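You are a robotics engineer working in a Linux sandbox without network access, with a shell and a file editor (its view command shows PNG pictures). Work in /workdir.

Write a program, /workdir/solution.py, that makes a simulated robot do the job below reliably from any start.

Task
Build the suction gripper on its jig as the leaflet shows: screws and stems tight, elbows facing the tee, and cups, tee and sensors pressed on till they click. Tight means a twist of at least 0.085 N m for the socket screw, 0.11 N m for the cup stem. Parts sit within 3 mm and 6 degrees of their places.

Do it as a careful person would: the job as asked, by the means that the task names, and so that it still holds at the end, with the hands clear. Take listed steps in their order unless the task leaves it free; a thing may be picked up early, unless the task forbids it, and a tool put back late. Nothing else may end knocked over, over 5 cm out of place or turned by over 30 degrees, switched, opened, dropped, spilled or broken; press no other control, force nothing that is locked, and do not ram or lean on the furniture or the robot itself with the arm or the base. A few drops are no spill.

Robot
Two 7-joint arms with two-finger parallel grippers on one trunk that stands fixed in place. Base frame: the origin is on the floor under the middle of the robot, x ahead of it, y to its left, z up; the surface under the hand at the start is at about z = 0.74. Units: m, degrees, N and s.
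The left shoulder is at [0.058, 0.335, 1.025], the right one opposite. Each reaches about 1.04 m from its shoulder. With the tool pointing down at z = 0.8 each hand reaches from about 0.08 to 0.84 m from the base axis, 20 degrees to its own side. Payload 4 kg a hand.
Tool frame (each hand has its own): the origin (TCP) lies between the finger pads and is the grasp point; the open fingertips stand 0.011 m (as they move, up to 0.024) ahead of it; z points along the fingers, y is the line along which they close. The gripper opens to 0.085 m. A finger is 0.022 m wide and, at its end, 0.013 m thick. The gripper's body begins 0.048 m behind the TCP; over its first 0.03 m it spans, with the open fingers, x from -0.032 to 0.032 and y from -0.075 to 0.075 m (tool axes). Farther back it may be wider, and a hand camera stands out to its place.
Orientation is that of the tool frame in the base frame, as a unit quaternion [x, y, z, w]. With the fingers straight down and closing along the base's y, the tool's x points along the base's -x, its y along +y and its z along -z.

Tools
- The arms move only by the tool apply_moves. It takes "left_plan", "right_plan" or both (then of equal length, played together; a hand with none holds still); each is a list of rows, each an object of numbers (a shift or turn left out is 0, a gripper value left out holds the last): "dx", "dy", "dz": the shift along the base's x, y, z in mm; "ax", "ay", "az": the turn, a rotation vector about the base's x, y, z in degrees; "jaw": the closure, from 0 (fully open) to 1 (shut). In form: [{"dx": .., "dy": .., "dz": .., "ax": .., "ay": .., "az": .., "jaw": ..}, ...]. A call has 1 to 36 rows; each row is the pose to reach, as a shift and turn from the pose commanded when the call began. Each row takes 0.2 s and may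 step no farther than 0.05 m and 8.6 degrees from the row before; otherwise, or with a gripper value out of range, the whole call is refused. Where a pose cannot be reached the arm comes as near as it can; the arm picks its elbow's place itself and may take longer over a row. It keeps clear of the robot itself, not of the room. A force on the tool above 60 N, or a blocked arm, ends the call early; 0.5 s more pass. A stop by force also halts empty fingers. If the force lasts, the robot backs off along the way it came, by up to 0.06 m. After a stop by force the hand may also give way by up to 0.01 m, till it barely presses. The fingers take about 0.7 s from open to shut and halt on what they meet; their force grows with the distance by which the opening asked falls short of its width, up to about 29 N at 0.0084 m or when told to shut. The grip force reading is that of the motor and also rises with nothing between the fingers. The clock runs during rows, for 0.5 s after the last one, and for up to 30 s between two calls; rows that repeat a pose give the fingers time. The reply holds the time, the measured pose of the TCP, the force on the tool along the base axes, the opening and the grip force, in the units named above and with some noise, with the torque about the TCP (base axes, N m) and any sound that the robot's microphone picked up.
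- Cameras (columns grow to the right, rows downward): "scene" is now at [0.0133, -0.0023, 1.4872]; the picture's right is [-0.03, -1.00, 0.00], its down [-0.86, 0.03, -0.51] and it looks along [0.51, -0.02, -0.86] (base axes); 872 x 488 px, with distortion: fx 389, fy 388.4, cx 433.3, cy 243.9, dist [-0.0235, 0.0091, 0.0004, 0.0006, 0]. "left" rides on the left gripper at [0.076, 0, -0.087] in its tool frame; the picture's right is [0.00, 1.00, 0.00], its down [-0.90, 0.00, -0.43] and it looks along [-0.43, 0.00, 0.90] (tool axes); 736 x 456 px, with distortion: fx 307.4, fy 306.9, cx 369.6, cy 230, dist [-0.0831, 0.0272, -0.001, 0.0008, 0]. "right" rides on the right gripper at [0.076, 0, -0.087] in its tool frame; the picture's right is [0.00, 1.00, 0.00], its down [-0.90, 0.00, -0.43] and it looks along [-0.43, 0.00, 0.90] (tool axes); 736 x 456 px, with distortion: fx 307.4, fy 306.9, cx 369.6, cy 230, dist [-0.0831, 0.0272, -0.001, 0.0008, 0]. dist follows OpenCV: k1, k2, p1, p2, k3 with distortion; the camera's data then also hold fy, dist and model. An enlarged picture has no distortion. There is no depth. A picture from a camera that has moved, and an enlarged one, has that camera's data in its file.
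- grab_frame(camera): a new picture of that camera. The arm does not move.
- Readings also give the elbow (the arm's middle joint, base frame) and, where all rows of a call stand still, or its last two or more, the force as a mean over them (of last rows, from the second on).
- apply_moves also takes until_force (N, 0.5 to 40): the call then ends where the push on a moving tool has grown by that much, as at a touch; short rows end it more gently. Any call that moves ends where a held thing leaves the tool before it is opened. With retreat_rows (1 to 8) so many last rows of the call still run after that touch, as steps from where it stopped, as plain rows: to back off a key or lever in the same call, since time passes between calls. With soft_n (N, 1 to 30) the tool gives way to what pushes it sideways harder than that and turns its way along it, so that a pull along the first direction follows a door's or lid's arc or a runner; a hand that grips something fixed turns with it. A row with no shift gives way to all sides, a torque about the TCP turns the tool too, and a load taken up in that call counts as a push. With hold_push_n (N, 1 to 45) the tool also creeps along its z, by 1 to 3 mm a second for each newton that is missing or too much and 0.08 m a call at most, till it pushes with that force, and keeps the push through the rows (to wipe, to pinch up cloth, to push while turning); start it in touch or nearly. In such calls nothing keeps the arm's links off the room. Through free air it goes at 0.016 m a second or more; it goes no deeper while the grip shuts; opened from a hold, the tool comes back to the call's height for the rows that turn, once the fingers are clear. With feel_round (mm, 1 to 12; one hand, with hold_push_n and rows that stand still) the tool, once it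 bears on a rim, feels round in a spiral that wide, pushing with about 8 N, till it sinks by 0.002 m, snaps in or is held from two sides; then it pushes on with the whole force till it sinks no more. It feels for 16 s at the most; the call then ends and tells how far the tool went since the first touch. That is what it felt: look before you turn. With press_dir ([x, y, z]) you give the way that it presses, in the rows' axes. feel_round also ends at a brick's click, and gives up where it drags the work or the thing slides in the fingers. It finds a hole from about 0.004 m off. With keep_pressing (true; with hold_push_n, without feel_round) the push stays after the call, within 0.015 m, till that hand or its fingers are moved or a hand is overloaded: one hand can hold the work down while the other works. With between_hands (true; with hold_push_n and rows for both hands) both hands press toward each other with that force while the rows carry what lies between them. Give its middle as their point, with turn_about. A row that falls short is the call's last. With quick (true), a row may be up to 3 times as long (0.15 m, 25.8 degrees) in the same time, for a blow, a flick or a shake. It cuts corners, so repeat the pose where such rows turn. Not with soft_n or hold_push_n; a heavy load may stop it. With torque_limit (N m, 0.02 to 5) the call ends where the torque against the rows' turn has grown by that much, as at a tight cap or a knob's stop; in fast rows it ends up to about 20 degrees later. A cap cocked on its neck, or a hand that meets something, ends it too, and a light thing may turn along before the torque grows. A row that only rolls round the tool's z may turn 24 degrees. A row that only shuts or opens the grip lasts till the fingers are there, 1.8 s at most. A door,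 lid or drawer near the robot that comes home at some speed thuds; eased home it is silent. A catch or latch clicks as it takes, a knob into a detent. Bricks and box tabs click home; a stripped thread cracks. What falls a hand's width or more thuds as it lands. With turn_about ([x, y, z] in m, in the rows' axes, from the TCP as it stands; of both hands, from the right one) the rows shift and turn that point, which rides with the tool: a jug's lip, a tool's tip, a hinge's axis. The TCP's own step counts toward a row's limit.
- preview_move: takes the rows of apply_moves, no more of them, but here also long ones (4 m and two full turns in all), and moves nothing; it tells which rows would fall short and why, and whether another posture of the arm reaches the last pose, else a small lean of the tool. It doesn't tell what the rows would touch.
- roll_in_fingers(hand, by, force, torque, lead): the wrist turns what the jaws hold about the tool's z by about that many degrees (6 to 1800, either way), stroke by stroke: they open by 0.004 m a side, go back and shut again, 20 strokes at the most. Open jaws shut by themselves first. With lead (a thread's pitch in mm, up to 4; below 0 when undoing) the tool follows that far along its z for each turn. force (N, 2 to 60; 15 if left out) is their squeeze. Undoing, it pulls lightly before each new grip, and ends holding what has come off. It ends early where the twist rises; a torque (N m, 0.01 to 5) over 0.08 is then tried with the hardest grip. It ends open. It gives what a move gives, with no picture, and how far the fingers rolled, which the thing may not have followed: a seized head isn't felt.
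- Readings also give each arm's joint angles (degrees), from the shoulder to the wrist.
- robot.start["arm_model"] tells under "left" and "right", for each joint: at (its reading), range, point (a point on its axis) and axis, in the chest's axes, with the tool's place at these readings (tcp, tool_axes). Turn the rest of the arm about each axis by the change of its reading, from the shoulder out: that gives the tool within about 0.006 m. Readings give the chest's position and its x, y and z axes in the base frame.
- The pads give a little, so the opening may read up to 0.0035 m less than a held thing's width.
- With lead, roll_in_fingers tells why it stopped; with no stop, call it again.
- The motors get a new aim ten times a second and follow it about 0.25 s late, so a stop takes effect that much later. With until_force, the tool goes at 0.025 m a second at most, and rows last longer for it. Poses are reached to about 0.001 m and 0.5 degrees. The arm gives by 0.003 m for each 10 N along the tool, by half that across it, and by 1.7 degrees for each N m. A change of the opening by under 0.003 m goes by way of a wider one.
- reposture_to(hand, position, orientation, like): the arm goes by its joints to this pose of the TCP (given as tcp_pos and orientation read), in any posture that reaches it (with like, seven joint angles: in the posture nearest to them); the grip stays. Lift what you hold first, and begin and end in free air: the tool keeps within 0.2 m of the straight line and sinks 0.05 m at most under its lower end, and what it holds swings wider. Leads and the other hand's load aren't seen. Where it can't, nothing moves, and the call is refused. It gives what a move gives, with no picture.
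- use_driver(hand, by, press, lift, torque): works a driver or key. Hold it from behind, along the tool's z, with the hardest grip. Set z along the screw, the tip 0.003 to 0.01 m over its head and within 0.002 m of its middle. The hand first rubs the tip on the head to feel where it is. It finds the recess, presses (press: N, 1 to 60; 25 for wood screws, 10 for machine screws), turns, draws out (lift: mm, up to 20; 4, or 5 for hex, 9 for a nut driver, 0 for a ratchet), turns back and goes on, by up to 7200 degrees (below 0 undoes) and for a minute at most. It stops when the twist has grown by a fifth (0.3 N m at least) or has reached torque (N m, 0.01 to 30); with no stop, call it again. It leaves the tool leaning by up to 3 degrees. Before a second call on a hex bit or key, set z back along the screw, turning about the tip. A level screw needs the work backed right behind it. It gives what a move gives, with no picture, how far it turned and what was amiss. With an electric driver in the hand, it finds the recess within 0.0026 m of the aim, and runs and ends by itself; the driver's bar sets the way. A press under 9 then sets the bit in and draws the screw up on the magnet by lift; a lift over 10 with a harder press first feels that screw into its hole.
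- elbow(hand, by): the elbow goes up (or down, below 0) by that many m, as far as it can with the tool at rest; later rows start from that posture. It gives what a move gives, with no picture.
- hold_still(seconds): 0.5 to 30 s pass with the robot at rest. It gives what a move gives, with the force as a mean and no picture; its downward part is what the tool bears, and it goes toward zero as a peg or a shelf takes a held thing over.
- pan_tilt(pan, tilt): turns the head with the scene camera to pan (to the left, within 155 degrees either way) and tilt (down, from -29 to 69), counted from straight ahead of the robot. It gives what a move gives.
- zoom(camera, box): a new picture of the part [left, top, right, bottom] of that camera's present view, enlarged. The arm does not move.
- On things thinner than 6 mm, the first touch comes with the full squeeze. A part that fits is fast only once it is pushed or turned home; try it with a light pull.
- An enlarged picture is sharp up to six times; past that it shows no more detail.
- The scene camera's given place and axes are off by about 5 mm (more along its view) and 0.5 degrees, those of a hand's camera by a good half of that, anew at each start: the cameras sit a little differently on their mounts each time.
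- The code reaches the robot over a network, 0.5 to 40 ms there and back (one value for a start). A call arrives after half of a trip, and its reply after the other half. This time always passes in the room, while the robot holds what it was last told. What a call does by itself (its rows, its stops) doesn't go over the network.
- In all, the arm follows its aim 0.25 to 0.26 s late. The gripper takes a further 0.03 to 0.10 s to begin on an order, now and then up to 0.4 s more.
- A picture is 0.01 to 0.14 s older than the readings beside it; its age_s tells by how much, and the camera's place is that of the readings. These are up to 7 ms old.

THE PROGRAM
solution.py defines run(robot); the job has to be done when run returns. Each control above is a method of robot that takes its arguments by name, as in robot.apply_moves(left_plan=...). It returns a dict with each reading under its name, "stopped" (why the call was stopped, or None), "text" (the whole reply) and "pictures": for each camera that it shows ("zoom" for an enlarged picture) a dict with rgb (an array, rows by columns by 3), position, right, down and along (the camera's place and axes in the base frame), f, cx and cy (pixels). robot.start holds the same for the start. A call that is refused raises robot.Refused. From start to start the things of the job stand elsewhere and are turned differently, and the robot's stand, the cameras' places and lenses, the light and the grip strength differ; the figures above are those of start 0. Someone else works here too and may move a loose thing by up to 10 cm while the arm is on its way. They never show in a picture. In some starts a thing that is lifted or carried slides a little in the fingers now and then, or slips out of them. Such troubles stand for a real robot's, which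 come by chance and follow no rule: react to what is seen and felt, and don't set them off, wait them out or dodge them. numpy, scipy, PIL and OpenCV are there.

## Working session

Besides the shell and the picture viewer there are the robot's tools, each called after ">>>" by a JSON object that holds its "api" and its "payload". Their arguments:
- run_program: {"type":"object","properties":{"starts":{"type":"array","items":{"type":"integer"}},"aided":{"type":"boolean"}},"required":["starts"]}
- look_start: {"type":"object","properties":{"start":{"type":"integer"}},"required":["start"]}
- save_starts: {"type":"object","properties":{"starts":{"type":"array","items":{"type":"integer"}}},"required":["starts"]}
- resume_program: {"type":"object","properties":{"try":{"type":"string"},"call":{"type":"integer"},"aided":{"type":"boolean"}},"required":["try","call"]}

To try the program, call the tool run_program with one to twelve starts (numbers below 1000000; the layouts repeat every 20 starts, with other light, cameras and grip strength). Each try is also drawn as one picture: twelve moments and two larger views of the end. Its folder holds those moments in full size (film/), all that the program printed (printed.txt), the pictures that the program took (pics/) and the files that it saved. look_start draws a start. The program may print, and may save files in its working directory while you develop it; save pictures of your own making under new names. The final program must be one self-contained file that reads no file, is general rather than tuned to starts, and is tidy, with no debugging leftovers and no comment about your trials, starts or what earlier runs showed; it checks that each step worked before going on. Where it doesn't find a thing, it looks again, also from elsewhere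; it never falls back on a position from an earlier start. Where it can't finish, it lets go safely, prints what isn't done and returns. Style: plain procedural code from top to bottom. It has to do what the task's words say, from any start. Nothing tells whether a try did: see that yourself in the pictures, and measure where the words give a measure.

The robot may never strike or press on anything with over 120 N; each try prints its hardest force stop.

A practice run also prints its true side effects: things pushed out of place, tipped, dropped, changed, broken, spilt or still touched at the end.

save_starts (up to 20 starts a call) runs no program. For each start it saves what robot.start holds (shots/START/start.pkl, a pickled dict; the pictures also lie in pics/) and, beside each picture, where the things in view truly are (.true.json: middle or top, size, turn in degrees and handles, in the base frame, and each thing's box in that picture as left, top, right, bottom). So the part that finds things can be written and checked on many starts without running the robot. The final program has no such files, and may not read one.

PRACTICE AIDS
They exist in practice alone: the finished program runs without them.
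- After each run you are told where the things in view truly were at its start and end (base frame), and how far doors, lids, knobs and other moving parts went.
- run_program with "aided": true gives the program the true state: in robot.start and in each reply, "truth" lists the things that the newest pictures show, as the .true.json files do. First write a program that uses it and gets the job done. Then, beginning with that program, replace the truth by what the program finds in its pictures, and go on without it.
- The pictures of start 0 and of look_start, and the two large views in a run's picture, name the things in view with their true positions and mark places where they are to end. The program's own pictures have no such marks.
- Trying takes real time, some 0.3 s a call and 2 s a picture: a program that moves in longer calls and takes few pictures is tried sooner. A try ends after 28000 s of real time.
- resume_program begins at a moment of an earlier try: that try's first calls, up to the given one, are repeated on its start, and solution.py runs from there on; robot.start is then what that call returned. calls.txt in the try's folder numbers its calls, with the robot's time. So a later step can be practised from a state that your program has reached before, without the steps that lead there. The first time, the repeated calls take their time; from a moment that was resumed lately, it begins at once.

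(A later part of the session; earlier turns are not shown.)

>>> {"api": "run_program", "payload": {"starts": [124,125,126,127,128,129,130,131,132,133,134,135]}}

```text
start 124: the program ran to its end; ended at 1259 s after 692 calls; force stops 0; side effects: none; picture: runs/040_start124/film.png
truly, at the start (base frame, m): head block middle [0.463, -0.307, 0.76], turned -147.0 degrees; cross bar middle [0.556, 0.067, 0.76], turned -95.0 degrees; dowel pin middle [0.377, 0.248, 0.757], turned -93.0 degrees; banjo elbow middle [0.3, -0.133, 0.746], turned 6.0 degrees; brass spacer middle [0.32, -0.169, 0.745], turned 117.0 degrees; dowel pin middle [0.432, 0.246, 0.757], turned -93.0 degrees; banjo elbow middle [0.562, -0.149, 0.746], turned -25.0 degrees; brass spacer middle [0.572, -0.066, 0.745], turned -47.0 degrees; socket screw middle [0.382, 0.356, 0.755], turned -93.0 degrees; socket screw middle [0.38, 0.302, 0.755], turned -93.0 degrees; cup stem middle [0.437, 0.354, 0.772], turned -93.0 degrees; cup stem middle [0.435, 0.3, 0.772], turned -93.0 degrees; suction cup middle [0.499, -0.157, 0.749], turned 170.0 degrees; suction cup middle [0.365, -0.139, 0.749], turned 158.0 degrees; plate sensor middle [0.492, 0.351, 0.773], turned -93.0 degrees; plate sensor middle [0.49, 0.297, 0.773], turned -93.0 degrees
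truly, at the end (base frame, m): head block middle [0.41, 0.05, 0.802], turned -91.0 degrees; cross bar middle [0.41, 0.05, 0.826], turned -90.0 degrees; dowel pin middle [0.424, 0.05, 0.822], turned -81.0 degrees; banjo elbow middle [0.41, 0.098, 0.849], turned -90.0 degrees; brass spacer middle [0.409, -0.005, 0.86], turned 149.0 degrees; dowel pin middle [0.396, 0.05, 0.822], turned -36.0 degrees; banjo elbow middle [0.409, 0.002, 0.849], turned 88.0 degrees; brass spacer middle [0.41, 0.105, 0.86], turned 18.0 degrees; socket screw middle [0.41, 0.068, 0.826], turned -4.0 degrees; socket screw middle [0.41, 0.032, 0.826], turned 56.0 degrees; cup stem middle [0.41, 0.105, 0.848], turned -116.0 degrees; cup stem middle [0.409, -0.005, 0.848], turned -121.0 degrees; suction cup middle [0.41, 0.105, 0.874], turned -130.0 degrees; suction cup middle [0.409, -0.005, 0.874], turned -172.0 degrees; plate sensor middle [0.41, 0.137, 0.849], turned -180.0 degrees; plate sensor middle [0.409, -0.037, 0.85], turned -2.0 degrees
The gripper is built.

start 125: the program ran to its end; ended at 1329 s after 650 calls; force stops 0; side effects: none; picture: runs/040_start125/film.png
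truly, at the start (base frame, m): head block middle [0.361, -0.024, 0.76], turned -96.0 degrees; cross bar middle [0.599, -0.073, 0.76], turned -97.0 degrees; dowel pin middle [0.426, 0.164, 0.757], turned -89.0 degrees; banjo elbow middle [0.663, 0.131, 0.746], turned 144.0 degrees; brass spacer middle [0.614, 0.107, 0.745], turned -63.0 degrees; dowel pin middle [0.481, 0.164, 0.757], turned -89.0 degrees; banjo elbow middle [0.354, -0.212, 0.746], turned 178.0 degrees; brass spacer middle [0.487, -0.274, 0.745], turned 143.0 degrees; socket screw middle [0.424, 0.271, 0.755], turned -89.0 degrees; socket screw middle [0.425, 0.217, 0.755], turned -89.0 degrees; cup stem middle [0.479, 0.272, 0.772], turned -89.0 degrees; cup stem middle [0.48, 0.218, 0.772], turned -89.0 degrees; suction cup middle [0.634, -0.212, 0.749], turned 55.0 degrees; suction cup middle [0.667, -0.082, 0.749], turned 157.0 degrees; plate sensor middle [0.534, 0.273, 0.773], turned -89.0 degrees; plate sensor middle [0.535, 0.219, 0.773], turned -89.0 degrees
truly, at the end (base frame, m): head block middle [0.46, 0.0, 0.802], turned -90.0 degrees; cross bar middle [0.46, 0.0, 0.826], turned -90.0 degrees; dowel pin middle [0.474, 0.0, 0.822], turned -88.0 degrees; banjo elbow middle [0.46, 0.049, 0.849], turned -89.0 degrees; brass spacer middle [0.46, -0.055, 0.86], turned -91.0 degrees; dowel pin middle [0.446, 0.0, 0.822], turned 50.0 degrees; banjo elbow middle [0.46, -0.048, 0.849], turned 89.0 degrees; brass spacer middle [0.459, 0.055, 0.86], turned -138.0 degrees; socket screw middle [0.46, 0.018, 0.826], turned 47.0 degrees; socket screw middle [0.46, -0.018, 0.826], turned 69.0 degrees; cup stem middle [0.459, 0.055, 0.848], turned -103.0 degrees; cup stem middle [0.46, -0.055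, 0.848], turned -102.0 degrees; suction cup middle [0.46, -0.055, 0.874], turned 138.0 degrees; suction cup middle [0.459, 0.055, 0.874], turned -128.0 degrees; plate sensor middle [0.459, 0.088, 0.849], turned -177.0 degrees; plate sensor middle [0.46, -0.087, 0.849], turned 2.0 degrees
The gripper is built.

start 126: the program ran to its end; ended at 1034 s after 511 calls; force stops 0; side effects: none; picture: runs/040_start126/film.png
truly, at the start (base frame, m): head block middle [0.434, -0.308, 0.76], turned -117.0 degrees; cross bar middle [0.588, 0.026, 0.76], turned -88.0 degrees; dowel pin middle [0.386, 0.204, 0.757], turned -81.0 degrees; banjo elbow middle [0.353, 0.035, 0.746], turned -132.0 degrees; brass spacer middle [0.654, 0.131, 0.745], turned 67.0 degrees; dowel pin middle [0.441, 0.213, 0.757], turned -81.0 degrees; banjo elbow middle [0.539, -0.236, 0.746], turned -142.0 degrees; brass spacer middle [0.656, -0.222, 0.745], turned -112.0 degrees; socket screw middle [0.369, 0.311, 0.755], turned -81.0 degrees; socket screw middle [0.378, 0.257, 0.755], turned -81.0 degrees; cup stem middle [0.424, 0.319, 0.772], turned -81.0 degrees; cup stem middle [0.432, 0.266, 0.772], turned -81.0 degrees; suction cup middle [0.524, -0.148, 0.749], turned 53.0 degrees; suction cup middle [0.629, -0.284, 0.749], turned 28.0 degrees; plate sensor middle [0.478, 0.328, 0.773], turned -81.0 degrees; plate sensor middle [0.487, 0.275, 0.773], turned -81.0 degrees
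truly, at the end (base frame, m): head block middle [0.46, 0.0, 0.802], turned -92.0 degrees; cross bar middle [0.46, 0.0, 0.826], turned -90.0 degrees; dowel pin middle [0.474, 0.0, 0.822], turned -71.0 degrees; banjo elbow middle [0.46, -0.048, 0.849], turned 91.0 degrees; brass spacer middle [0.459, 0.055, 0.86], turned 37.0 degrees; dowel pin middle [0.446, 0.0, 0.822], turned 28.0 degrees; banjo elbow middle [0.459, 0.048, 0.849], turned -89.0 degrees; brass spacer middle [0.46, -0.055, 0.86], turned -19.0 degrees; socket screw middle [0.46, 0.018, 0.826], turned 70.0 degrees; socket screw middle [0.459, -0.018, 0.826], turned 63.0 degrees; cup stem middle [0.459, 0.055, 0.848], turned -100.0 degrees; cup stem middle [0.46, -0.055, 0.848], turned -85.0 degrees; suction cup middle [0.46, -0.055, 0.874], turned 54.0 degrees; suction cup middle [0.459, 0.055, 0.874], turned 115.0 degrees; plate sensor middle [0.459, 0.087, 0.849], turned 0.0 degrees; plate sensor middle [0.46, -0.087, 0.849], turned 18.0 degrees
The gripper is built.

start 127: the program ran to its end; ended at 1163 s after 591 calls; force stops 0; side effects: none; picture: runs/040_start127/film.png
truly, at the start (base frame, m): head block middle [0.595, -0.129, 0.76], turned -88.0 degrees; cross bar middle [0.619, 0.014, 0.76], turned -88.0 degrees; dowel pin middle [0.383, 0.152, 0.757], turned -86.0 degrees; banjo elbow middle [0.348, -0.195, 0.746], turned 111.0 degrees; brass spacer middle [0.688, -0.187, 0.745], turned -161.0 degrees; dowel pin middle [0.438, 0.156, 0.757], turned -86.0 degrees; banjo elbow middle [0.53, -0.272, 0.746], turned -132.0 degrees; brass spacer middle [0.472, -0.132, 0.745], turned 36.0 degrees; socket screw middle [0.374, 0.26, 0.755], turned -86.0 degrees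; socket screw middle [0.379, 0.206, 0.755], turned -86.0 degrees; cup stem middle [0.429, 0.264, 0.772], turned -86.0 degrees; cup stem middle [0.433, 0.21, 0.772], turned -86.0 degrees; suction cup middle [0.48, -0.342, 0.749], turned 49.0 degrees; suction cup middle [0.678, -0.113, 0.749], turned 23.0 degrees; plate sensor middle [0.484, 0.268, 0.773], turned -86.0 degrees; plate sensor middle [0.488, 0.214, 0.773], turned -86.0 degrees
truly, at the end (base frame, m): head block middle [0.46, 0.0, 0.802], turned -91.0 degrees; cross bar middle [0.46, 0.0, 0.826], turned -90.0 degrees; dowel pin middle [0.474, 0.0, 0.822], turned -77.0 degrees; banjo elbow middle [0.46, -0.048, 0.849], turned 90.0 degrees; brass spacer middle [0.46, 0.055, 0.86], turned -44.0 degrees; dowel pin middle [0.446, 0.0, 0.822], turned 13.0 degrees; banjo elbow middle [0.46, 0.049, 0.849], turned -89.0 degrees; brass spacer middle [0.46, -0.055, 0.86], turned 73.0 degrees; socket screw middle [0.46, 0.018, 0.826], turned 61.0 degrees; socket screw middle [0.46, -0.018, 0.826], turned 77.0 degrees; cup stem middle [0.459, 0.055, 0.848], turned -100.0 degrees; cup stem middle [0.46, -0.055, 0.848], turned -90.0 degrees; suction cup middle [0.46, -0.055, 0.874], turned 124.0 degrees; suction cup middle [0.459, 0.055, 0.874], turned 99.0 degrees; plate sensor middle [0.46, 0.087, 0.85], turned -178.0 degrees; plate sensor middle [0.46, -0.086, 0.85], turned 1.0 degrees
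The gripper is built.

start 128: the program ran to its end; ended at 1034 s after 518 calls; force stops 0; side effects: none; picture: runs/040_start128/film.png
truly, at the start (base frame, m): head block middle [0.576, -0.18, 0.76], turned -3.0 degrees; cross bar middle [0.469, -0.066, 0.76], turned -95.0 degrees; dowel pin middle [0.338, 0.107, 0.757], turned -64.0 degrees; banjo elbow middle [0.555, 0.049, 0.746], turned -22.0 degrees; brass spacer middle [0.438, -0.331, 0.745], turned 123.0 degrees; dowel pin middle [0.388, 0.131, 0.757], turned -64.0 degrees; banjo elbow middle [0.239, -0.18, 0.746], turned -138.0 degrees; brass spacer middle [0.328, -0.275, 0.745], turned 112.0 degrees; socket screw middle [0.291, 0.204, 0.755], turned -64.0 degrees; socket screw middle [0.315, 0.156, 0.755], turned -64.0 degrees; cup stem middle [0.34, 0.228, 0.772], turned -64.0 degrees; cup stem middle [0.364, 0.18, 0.772], turned -64.0 degrees; suction cup middle [0.413, -0.29, 0.749], turned 114.0 degrees; suction cup middle [0.353, -0.216, 0.749], turned 134.0 degrees; plate sensor middle [0.39, 0.252, 0.773], turned -64.0 degrees; plate sensor middle [0.413, 0.204, 0.773], turned -64.0 degrees
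truly, at the end (base frame, m): head block middle [0.36, -0.05, 0.802], turned 90.0 degrees; cross bar middle [0.36, -0.05, 0.826], turned -90.0 degrees; banjo elbow middle [0.359, -0.001, 0.849], turned -89.0 degrees; brass spacer middle [0.359, 0.005, 0.86], turned -129.0 degrees; dowel pin middle [0.346, -0.05, 0.822], turned -77.0 degrees; banjo elbow middle [0.36, -0.098, 0.849], turned 90.0 degrees; brass spacer middle [0.36, -0.104, 0.86], turned 140.0 degrees; socket screw middle [0.36, -0.032, 0.826], turned 110.0 degrees; socket screw middle [0.36, -0.068, 0.826], turned 107.0 degrees; cup stem middle [0.359, 0.005, 0.848], turned -75.0 degrees; cup stem middle [0.36, -0.105, 0.848], turned -72.0 degrees; suction cup middle [0.359, 0.005, 0.874], turned 172.0 degrees; suction cup middle [0.36, -0.105, 0.874], turned 163.0 degrees; plate sensor middle [0.359, 0.037, 0.85], turned -180.0 degrees; plate sensor middle [0.36, -0.137, 0.849], turned -44.0 degrees; tube tee middle [0.36, -0.05, 0.842], turned 90.0 degrees
The gripper is built.

start 129: the program ran to its end; ended at 1077 s after 559 calls; force stops 0; side effects: none; picture: runs/040_start129/film.png
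truly, at the start (base frame, m): head block middle [0.66, -0.372, 0.76], turned -130.0 degrees; cross bar middle [0.628, -0.037, 0.76], turned -86.0 degrees; dowel pin middle [0.361, 0.124, 0.757], turned -92.0 degrees; banjo elbow middle [0.65, 0.112, 0.746], turned 48.0 degrees; brass spacer middle [0.675, -0.297, 0.745], turned 33.0 degrees; dowel pin middle [0.416, 0.122, 0.757], turned -92.0 degrees; banjo elbow middle [0.574, -0.203, 0.746], turned 40.0 degrees; brass spacer middle [0.462, -0.193, 0.745], turned 98.0 degrees; socket screw middle [0.365, 0.232, 0.755], turned -92.0 degrees; socket screw middle [0.363, 0.178, 0.755], turned -92.0 degrees; cup stem middle [0.42, 0.23, 0.772], turned -92.0 degrees; cup stem middle [0.418, 0.176, 0.772], turned -92.0 degrees; suction cup middle [0.345, -0.23, 0.749], turned 128.0 degrees; suction cup middle [0.401, -0.265, 0.749], turned -110.0 degrees; plate sensor middle [0.475, 0.229, 0.773], turned -92.0 degrees; plate sensor middle [0.473, 0.175, 0.773], turned -92.0 degrees
truly, at the end (base frame, m): head block middle [0.46, -0.05, 0.802], turned -90.0 degrees; cross bar middle [0.46, -0.05, 0.826], turned -90.0 degrees; dowel pin middle [0.474, -0.05, 0.822], turned -63.0 degrees; banjo elbow middle [0.46, -0.099, 0.849], turned 91.0 degrees; brass spacer middle [0.46, 0.005, 0.86], turned 125.0 degrees; dowel pin middle [0.446, -0.05, 0.822], turned -21.0 degrees; banjo elbow middle [0.46, -0.002, 0.849], turned -89.0 degrees; brass spacer middle [0.46, -0.105, 0.86], turned 170.0 degrees; socket screw middle [0.46, -0.032, 0.826], turned 74.0 degrees; socket screw middle [0.46, -0.068, 0.826], turned 62.0 degrees; cup stem middle [0.46, 0.005, 0.848], turned -111.0 degrees; cup stem middle [0.46, -0.105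, 0.848], turned -90.0 degrees; suction cup middle [0.46, 0.005, 0.874], turned 159.0 degrees; suction cup middle [0.46, -0.105, 0.874], turned -50.0 degrees; plate sensor middle [0.459, 0.037, 0.849], turned 180.0 degrees; plate sensor middle [0.46, -0.137, 0.849], turned 180.0 degrees
The gripper is built.

start 130: the program ran to its end; ended at 1064 s after 603 calls; force stops 0; side effects: none; picture: runs/040_start130/film.png
truly, at the start (base frame, m): head block middle [0.446, -0.097, 0.76], turned 161.0 degrees; cross bar middle [0.523, 0.05, 0.76], turned -93.0 degrees; dowel pin middle [0.353, 0.21, 0.757], turned -72.0 degrees; banjo elbow middle [0.392, -0.293, 0.746], turned 108.0 degrees; brass spacer middle [0.332, -0.143, 0.745], turned 9.0 degrees; dowel pin middle [0.406, 0.226, 0.757], turned -72.0 degrees; banjo elbow middle [0.533, -0.098, 0.746], turned -109.0 degrees; brass spacer middle [0.281, -0.127, 0.745], turned 2.0 degrees; socket screw middle [0.32, 0.313, 0.755], turned -72.0 degrees; socket screw middle [0.337, 0.261, 0.755], turned -72.0 degrees; cup stem middle [0.373, 0.329, 0.772], turned -72.0 degrees; cup stem middle [0.389, 0.278, 0.772], turned -72.0 degrees; suction cup middle [0.452, -0.006, 0.749], turned 56.0 degrees; suction cup middle [0.385, -0.171, 0.749], turned 116.0 degrees; plate sensor middle [0.425, 0.346, 0.773], turned -72.0 degrees; plate sensor middle [0.442, 0.294, 0.773], turned -72.0 degrees
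truly, at the end (base frame, m): head block middle [0.36, 0.05, 0.802], turned 89.0 degrees; cross bar middle [0.36, 0.05, 0.826], turned -90.0 degrees; dowel pin middle [0.374, 0.05, 0.822], turned -58.0 degrees; banjo elbow middle [0.359, 0.002, 0.849], turned 91.0 degrees; brass spacer middle [0.36, 0.105, 0.86], turned 40.0 degrees; dowel pin middle [0.346, 0.05, 0.822], turned -99.0 degrees; banjo elbow middle [0.36, 0.098, 0.849], turned -90.0 degrees; brass spacer middle [0.359, -0.005, 0.86], turned 18.0 degrees; socket screw middle [0.36, 0.068, 0.826], turned 66.0 degrees; socket screw middle [0.36, 0.032, 0.826], turned 81.0 degrees; cup stem middle [0.36, 0.105, 0.848], turned -87.0 degrees; cup stem middle [0.359, -0.005, 0.848], turned -103.0 degrees; suction cup middle [0.36, 0.105, 0.874], turned 131.0 degrees; suction cup middle [0.359, -0.005, 0.874], turned 161.0 degrees; plate sensor middle [0.36, 0.137, 0.849], turned -179.0 degrees; plate sensor middle [0.359, -0.037, 0.85], turned 136.0 degrees
The gripper is built.

start 131: the program ran to its end; ended at 955 s after 493 calls; force stops 0; side effects: none; picture: runs/040_start131/film.png
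truly, at the start (base frame, m): head block middle [0.344, -0.264, 0.76], turned 135.0 degrees; cross bar middle [0.578, 0.007, 0.76], turned -85.0 degrees; dowel pin middle [0.331, 0.158, 0.757], turned -87.0 degrees; banjo elbow middle [0.497, -0.082, 0.746], turned -77.0 degrees; brass spacer middle [0.53, -0.129, 0.745], turned 176.0 degrees; dowel pin middle [0.386, 0.16, 0.757], turned -87.0 degrees; banjo elbow middle [0.292, -0.071, 0.746], turned -22.0 degrees; brass spacer middle [0.505, -0.188, 0.745], turned -39.0 degrees; socket screw middle [0.326, 0.266, 0.755], turned -87.0 degrees; socket screw middle [0.328, 0.212, 0.755], turned -87.0 degrees; cup stem middle [0.381, 0.268, 0.772], turned -87.0 degrees; cup stem middle [0.383, 0.214, 0.772], turned -87.0 degrees; suction cup middle [0.302, -0.179, 0.749], turned -161.0 degrees; suction cup middle [0.542, -0.309, 0.749], turned -76.0 degrees; plate sensor middle [0.436, 0.271, 0.773], turned -87.0 degrees; plate sensor middle [0.438, 0.217, 0.773], turned -87.0 degrees
truly, at the end (base frame, m): head block middle [0.41, 0.0, 0.802], turned 90.0 degrees; cross bar middle [0.41, 0.0, 0.826], turned -90.0 degrees; banjo elbow middle [0.41, -0.048, 0.849], turned 90.0 degrees; brass spacer middle [0.409, -0.055, 0.86], turned -126.0 degrees; dowel pin middle [0.396, 0.0, 0.822], turned -4.0 degrees; banjo elbow middle [0.41, 0.048, 0.849], turned -90.0 degrees; brass spacer middle [0.409, 0.055, 0.86], turned 22.0 degrees; socket screw middle [0.41, 0.018, 0.826], turned 60.0 degrees; socket screw middle [0.41, -0.018, 0.826], turned 67.0 degrees; cup stem middle [0.41, 0.055, 0.848], turned -83.0 degrees; cup stem middle [0.409, -0.055, 0.848], turned -85.0 degrees; suction cup middle [0.409, -0.055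, 0.874], turned -146.0 degrees; suction cup middle [0.41, 0.055, 0.874], turned -2.0 degrees; plate sensor middle [0.409, 0.087, 0.85], turned -178.0 degrees; plate sensor middle [0.41, -0.087, 0.85], turned -45.0 degrees; tube tee middle [0.41, 0.0, 0.842], turned 90.0 degrees
The gripper is built.

start 132: the program ran to its end; ended at 1114 s after 670 calls; force stops 0; side effects: none; picture: runs/040_start132/film.png
truly, at the start (base frame, m): head block middle [0.329, -0.085, 0.76], turned 40.0 degrees; cross bar middle [0.49, 0.097, 0.76], turned -75.0 degrees; banjo elbow middle [0.567, -0.16, 0.746], turned -4.0 degrees; brass spacer middle [0.602, -0.079, 0.745], turned 124.0 degrees; banjo elbow middle [0.444, -0.093, 0.746], turned -152.0 degrees; brass spacer middle [0.399, -0.143, 0.745], turned 166.0 degrees; cup stem middle [0.372, 0.408, 0.772], turned -114.0 degrees; cup stem middle [0.35, 0.359, 0.772], turned -114.0 degrees; suction cup middle [0.503, -0.039, 0.749], turned -137.0 degrees; suction cup middle [0.254, -0.046, 0.749], turned 101.0 degrees; plate sensor middle [0.422, 0.386, 0.773], turned -114.0 degrees; plate sensor middle [0.4, 0.337, 0.773], turned -114.0 degrees; tube tee middle [0.433, 0.278, 0.765], turned -114.0 degrees; t-handle hex key middle [0.479, 0.365, 0.803], turned -114.0 degrees; parts rack middle [0.375, 0.348, 0.765], turned -114.0 degrees; bar rest middle [0.49, 0.097, 0.748], turned 15.0 degrees
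truly, at the end (base frame, m): head block middle [0.36, 0.1, 0.802], turned 90.0 degrees; cross bar middle [0.36, 0.1, 0.826], turned -90.0 degrees; banjo elbow middle [0.36, 0.052, 0.849], turned 91.0 degrees; brass spacer middle [0.359, 0.155, 0.86], turned -162.0 degrees; dowel pin middle [0.346, 0.1, 0.822], turned -46.0 degrees; banjo elbow middle [0.359, 0.148, 0.849], turned -90.0 degrees; brass spacer middle [0.36, 0.045, 0.86], turned -150.0 degrees; socket screw middle [0.36, 0.118, 0.826], turned -28.0 degrees; socket screw middle [0.36, 0.082, 0.826], turned 66.0 degrees; cup stem middle [0.359, 0.155, 0.848], turned -146.0 degrees; cup stem middle [0.36, 0.045, 0.848], turned -135.0 degrees; suction cup middle [0.359, 0.155, 0.874], turned -76.0 degrees; suction cup middle [0.36, 0.045, 0.874], turned 117.0 degrees; plate sensor middle [0.359, 0.187, 0.85], turned 180.0 degrees; plate sensor middle [0.36, 0.013, 0.85], turned -165.0 degrees; tube tee middle [0.36, 0.1, 0.842], turned 90.0 degrees
The gripper is built.

start 133: the program ran to its end; ended at 1504 s after 816 calls; force stops 0; side effects: none; picture: runs/040_start133/film.png
truly, at the start (base frame, m): head block middle [0.402, -0.37, 0.76], turned -21.0 degrees; cross bar middle [0.513, -0.133, 0.76], turned -74.0 degrees; dowel pin middle [0.332, 0.132, 0.757], turned -103.0 degrees; banjo elbow middle [0.464, -0.284, 0.746], turned 77.0 degrees; brass spacer middle [0.263, -0.188, 0.745], turned -30.0 degrees; dowel pin middle [0.386, 0.12, 0.757], turned -103.0 degrees; banjo elbow middle [0.551, -0.287, 0.746], turned -72.0 degrees; brass spacer middle [0.413, -0.25, 0.745], turned -160.0 degrees; socket screw middle [0.356, 0.238, 0.755], turned -103.0 degrees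; socket screw middle [0.344, 0.185, 0.755], turned -103.0 degrees; cup stem middle [0.409, 0.226, 0.772], turned -103.0 degrees; cup stem middle [0.397, 0.173, 0.772], turned -103.0 degrees; suction cup middle [0.486, 0.015, 0.749], turned 60.0 degrees; suction cup middle [0.552, -0.388, 0.749], turned -74.0 degrees; plate sensor middle [0.463, 0.214, 0.773], turned -103.0 degrees; plate sensor middle [0.451, 0.161, 0.773], turned -103.0 degrees
truly, at the end (base frame, m): head block middle [0.36, -0.1, 0.802], turned 89.0 degrees; cross bar middle [0.36, -0.1, 0.826], turned -91.0 degrees; dowel pin middle [0.374, -0.1, 0.822], turned -66.0 degrees; banjo elbow middle [0.36, -0.052, 0.849], turned -90.0 degrees; brass spacer middle [0.359, -0.155, 0.86], turned 17.0 degrees; dowel pin middle [0.346, -0.1, 0.822], turned -150.0 degrees; banjo elbow middle [0.359, -0.148, 0.849], turned 89.0 degrees; brass spacer middle [0.36, -0.045, 0.86], turned -161.0 degrees; socket screw middle [0.361, -0.082, 0.826], turned 50.0 degrees; socket screw middle [0.36, -0.118, 0.826], turned 43.0 degrees; cup stem middle [0.36, -0.045, 0.848], turned -120.0 degrees; cup stem middle [0.359, -0.155, 0.848], turned -119.0 degrees; suction cup middle [0.359, -0.155, 0.874], turned 42.0 degrees; suction cup middle [0.36, -0.045, 0.874], turned 12.0 degrees; plate sensor middle [0.361, -0.013, 0.849], turned 0.0 degrees; plate sensor middle [0.359, -0.187, 0.85], turned 179.0 degrees
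The gripper is built.

start 134: the program ran to its end; ended at 952 s after 489 calls; force stops 0; side effects: none; picture: runs/040_start134/film.png
truly, at the start (base frame, m): head block middle [0.422, -0.152, 0.76], turned -16.0 degrees; cross bar middle [0.594, -0.053, 0.76], turned -95.0 degrees; dowel pin middle [0.426, 0.19, 0.757], turned -81.0 degrees; banjo elbow middle [0.612, -0.262, 0.746], turned -167.0 degrees; brass spacer middle [0.535, -0.13, 0.745], turned -117.0 degrees; dowel pin middle [0.48, 0.199, 0.757], turned -81.0 degrees; banjo elbow middle [0.369, -0.277, 0.746], turned 118.0 degrees; brass spacer middle [0.684, -0.14, 0.745], turned -173.0 degrees; socket screw middle [0.409, 0.297, 0.755], turned -81.0 degrees; socket screw middle [0.417, 0.243, 0.755], turned -81.0 degrees; cup stem middle [0.463, 0.306, 0.772], turned -81.0 degrees; cup stem middle [0.472, 0.252, 0.772], turned -81.0 degrees; suction cup middle [0.46, -0.212, 0.749], turned -158.0 degrees; suction cup middle [0.691, -0.323, 0.749], turned 144.0 degrees; plate sensor middle [0.517, 0.314, 0.773], turned -81.0 degrees; plate sensor middle [0.526, 0.261, 0.773], turned -81.0 degrees
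truly, at the end (base frame, m): head block middle [0.46, 0.0, 0.802], turned -90.0 degrees; cross bar middle [0.46, 0.0, 0.826], turned -90.0 degrees; dowel pin middle [0.474, 0.0, 0.822], turned -59.0 degrees; banjo elbow middle [0.461, 0.048, 0.849], turned -88.0 degrees; brass spacer middle [0.46, -0.055, 0.86], turned -14.0 degrees; dowel pin middle [0.446, 0.0, 0.822], turned -53.0 degrees; banjo elbow middle [0.46, -0.048, 0.849], turned 88.0 degrees; brass spacer middle [0.46, 0.055, 0.86], turned -89.0 degrees; socket screw middle [0.46, 0.018, 0.826], turned 75.0 degrees; socket screw middle [0.46, -0.018, 0.826], turned 79.0 degrees; cup stem middle [0.46, 0.055, 0.848], turned -103.0 degrees; cup stem middle [0.46, -0.055, 0.848], turned -101.0 degrees; suction cup middle [0.46, -0.055, 0.874], turned -97.0 degrees; suction cup middle [0.46, 0.055, 0.874], turned -125.0 degrees; plate sensor middle [0.46, 0.088, 0.85], turned -179.0 degrees; plate sensor middle [0.46, -0.087, 0.849], turned -179.0 degrees
The gripper is built.

start 135: the program ran to its end; ended at 975 s after 517 calls; force stops 0; side effects: none; picture: runs/040_start135/film.png
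truly, at the start (base frame, m): head block middle [0.435, -0.145, 0.76], turned -88.0 degrees; cross bar middle [0.515, -0.003, 0.76], turned -93.0 degrees; dowel pin middle [0.321, 0.218, 0.757], turned -88.0 degrees; banjo elbow middle [0.354, -0.274, 0.746], turned -20.0 degrees; brass spacer middle [0.478, -0.31, 0.745], turned 36.0 degrees; dowel pin middle [0.376, 0.22, 0.757], turned -88.0 degrees; banjo elbow middle [0.564, -0.175, 0.746], turned 54.0 degrees; brass spacer middle [0.587, -0.012, 0.745], turned 95.0 degrees; socket screw middle [0.317, 0.326, 0.755], turned -88.0 degrees; socket screw middle [0.319, 0.272, 0.755], turned -88.0 degrees; cup stem middle [0.372, 0.328, 0.772], turned -88.0 degrees; cup stem middle [0.374, 0.274, 0.772], turned -88.0 degrees; suction cup middle [0.382, -0.132, 0.749], turned 169.0 degrees; suction cup middle [0.63, -0.15, 0.749], turned 79.0 degrees; plate sensor middle [0.426, 0.33, 0.773], turned -88.0 degrees; plate sensor middle [0.429, 0.276, 0.773], turned -88.0 degrees
truly, at the end (base frame, m): head block middle [0.41, 0.05, 0.802], turned -91.0 degrees; cross bar middle [0.41, 0.05, 0.826], turned -90.0 degrees; dowel pin middle [0.424, 0.05, 0.822], turned -73.0 degrees; banjo elbow middle [0.41, 0.099, 0.849], turned -90.0 degrees; brass spacer middle [0.41, 0.105, 0.86], turned 112.0 degrees; dowel pin middle [0.396, 0.05, 0.822], turned 15.0 degrees; banjo elbow middle [0.41, 0.002, 0.849], turned 90.0 degrees; brass spacer middle [0.41, -0.005, 0.86], turned 155.0 degrees; socket screw middle [0.41, 0.068, 0.826], turned 77.0 degrees; socket screw middle [0.41, 0.032, 0.826], turned 82.0 degrees; cup stem middle [0.409, 0.105, 0.848], turned -98.0 degrees; cup stem middle [0.41, -0.005, 0.848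], turned -87.0 degrees; suction cup middle [0.41, -0.005, 0.874], turned -145.0 degrees; suction cup middle [0.409, 0.105, 0.874], turned 153.0 degrees; plate sensor middle [0.409, 0.137, 0.85], turned 0.0 degrees; plate sensor middle [0.41, -0.037, 0.849], turned -180.0 degrees
The gripper is built.
```

```bash
cd /workdir; cat /tmp/m2.py; python3 /tmp/m2.py 040; ls -la v.png; ls runs/040_start124 runs/040_start124/film; head -5 runs/040_start124/calls.txt
```

```text
import sys,glob,cv2,json,numpy as np
ims=[]
for d in sorted(glob.glob('/workdir/runs/%s_start*'%sys.argv[1])):
    f=sorted(glob.glob(d+'/pics/*_zoom.png'),key=lambda p:int(p.split('/')[-1].split('_')[0]))[-1]
    im=cv2.imread(f)[120:400,130:606]; im=cv2.resize(im,(520,306),interpolation=cv2.INTER_CUBIC); cv2.putText(im,d[-3:],(5,20),0,0.7,(0,255,255),2); ims.append(im)
cv2.imwrite('/workdir/v.png',np.vstack([np.hstack(ims[i:i+3]) for i in range(0,len(ims),3)]))
-rw-r--r-- 1 agent agent 2186116 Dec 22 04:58 v.png
runs/040_start124:
calls.txt
film
film.png
pics
printed.txt
solution.py

runs/040_start124/film:
00_0s.png
01_70s.png
02_101s.png
03_144s.png
04_182s.png
05_279s.png
06_384s.png
07_544s.png
08_676s.png
09_927s.png
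10_1084s.png
11_1259s.png
1 1.1 s hold_still
2 4.0 s reposture_to
3 4.7 s apply_moves
4 4.7 s zoom
5 4.8 s zoom
```

View /workdir/v.png

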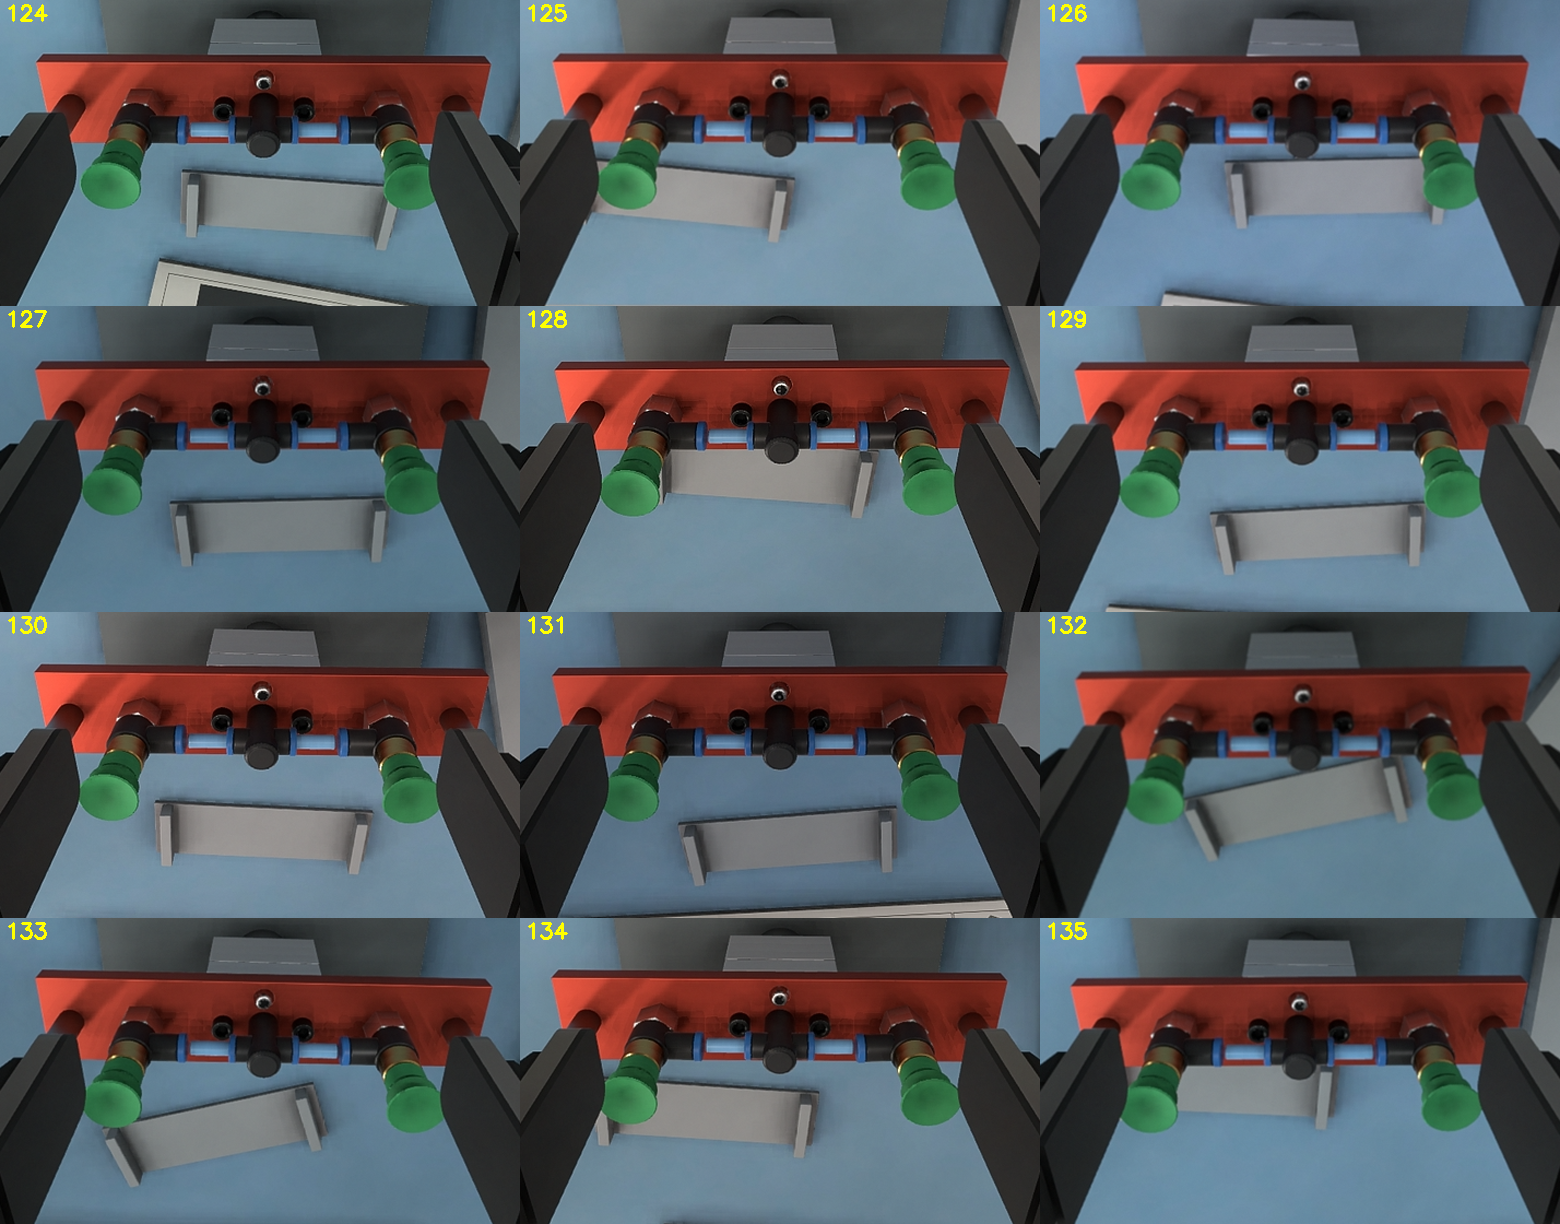

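```bash
cd /workdir; md5sum solution.py dev/solution_040.py; ls runs/040_start124/pics | head -8; cat runs/040_start124/pics/$(ls runs/040_start124/pics | grep json | tail -1) | head -c 600; echo; grep -n "def search" -A32 src/e_survey.py; grep -n "pan_tilt" src/*.py
```

```text
24db7c2db7fe4fab94be1f3d74d03143  solution.py
24db7c2db7fe4fab94be1f3d74d03143  dev/solution_040.py
000_left.json
000_left.png
000_right.json
000_right.png
000_scene.json
000_scene.png
004_zoom.json
004_zoom.png
{"position": [0.2775, 0.047, 1.0282], "right": [-0.0037, 1.0, 0.0014], "down": [0.9018, 0.0027, 0.432], "along": [0.432, 0.0029, -0.9019], "f": 466.2, "cx": 380.1, "cy": 150.8, "age_s": 0.121}
25:def search_step(kind):
26-    return dict(bar=6.0, block=4.0).get(kind, 2.5)
27-
28-
29-def centred(kind, frame):
30-    """The part's shape about its middle, and the pose of that middle."""
31-    centre = pose(*middle(SHAPES[kind]))
32-    return placed(SHAPES[kind], inv(centre)), frame @ centre
33-
34-
35-def fitted_part(pictures, kind, frame, slack, screen, reach=2.0):
36-    shape, guess = centred(kind, frame)
37-    seen, share = fitted(pictures, shape, guess, slack, screen, reach)
38-    return seen @ inv(guess) @ frame, share
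39-
40-
41-def fittest(*found):
42-    """The best of some pairs of a fit and a pose."""
43-    return max(found, key=lambda pair: pair[0])
44-
45-
46-def pixels_from(marks):
47-    return cv2.distanceTransform((~marks).astype(np.uint8), cv2.DIST_L2, 3)
48-
49-
50-def known_marks(picture):
51-    """The pixels that known things take up: the edges of the big flat ones, and all of the others and of the hands."""
52-    eye, marks = picture["camera"][:3, 3], np.zeros(picture["rgb"].shape[:2], np.uint8)
53-    screen, wholes = joined(*BODIES.values()), []
54-    for name, body in BODIES.items():
55-        if name in ("jig", "tray", "rest", "block", "bar"):
56-            pixels = project(picture, outline(body, np.eye(4), eye, screen, 1500)[:, :3])
57-            marks[tuple(pixels[within(picture, pixels, 0)].astype(int).T[::-1])] = 1
--
338:def search(name, failures, until):
339-    """Looks for a part that is not where it was, and notes its pose. Tells whether it was found by that time.
340-
341-    Each failure to grip it at a place makes that place less likely. A loose part that was thought to be
342-    in the same place must have been pushed off, and is forgotten.
343-    """
344-    kind, visited, best = kind_of(name), [], (0.0, None)
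345-    for count, leads in enumerate(rounds_of_leads(kind, LAST_SEEN.get(name, THINGS["jig"][:3, 3]))):
346-        for point in leads:
347-            if clock() > until:
348-                return False
349-            if all(norm(point - other) > 12 for other in visited):
350-                visited.append(point)
351-                fit, frame = examine(name, point)
352-                doubt = 0.08 * sum(norm((place - point)[:2]) < 25 for place in failures)
353-                best = fittest(best, (fit - min(doubt, 0.3), frame))
354-            if best[0] > LIKELY:
355-                break
356-        if best[0] > (LIKELY if count < 2 else POSSIBLE):
357-            put(name, best[1])
358-            for other in [other for other in LOOSE if other in THINGS and other not in (name, *BUILT)]:
359-                if distance(SHAPES[kind], THINGS[name], BODIES[other]) < -2.5:
360-                    forget(other)
361-            return True
362-    return False
```

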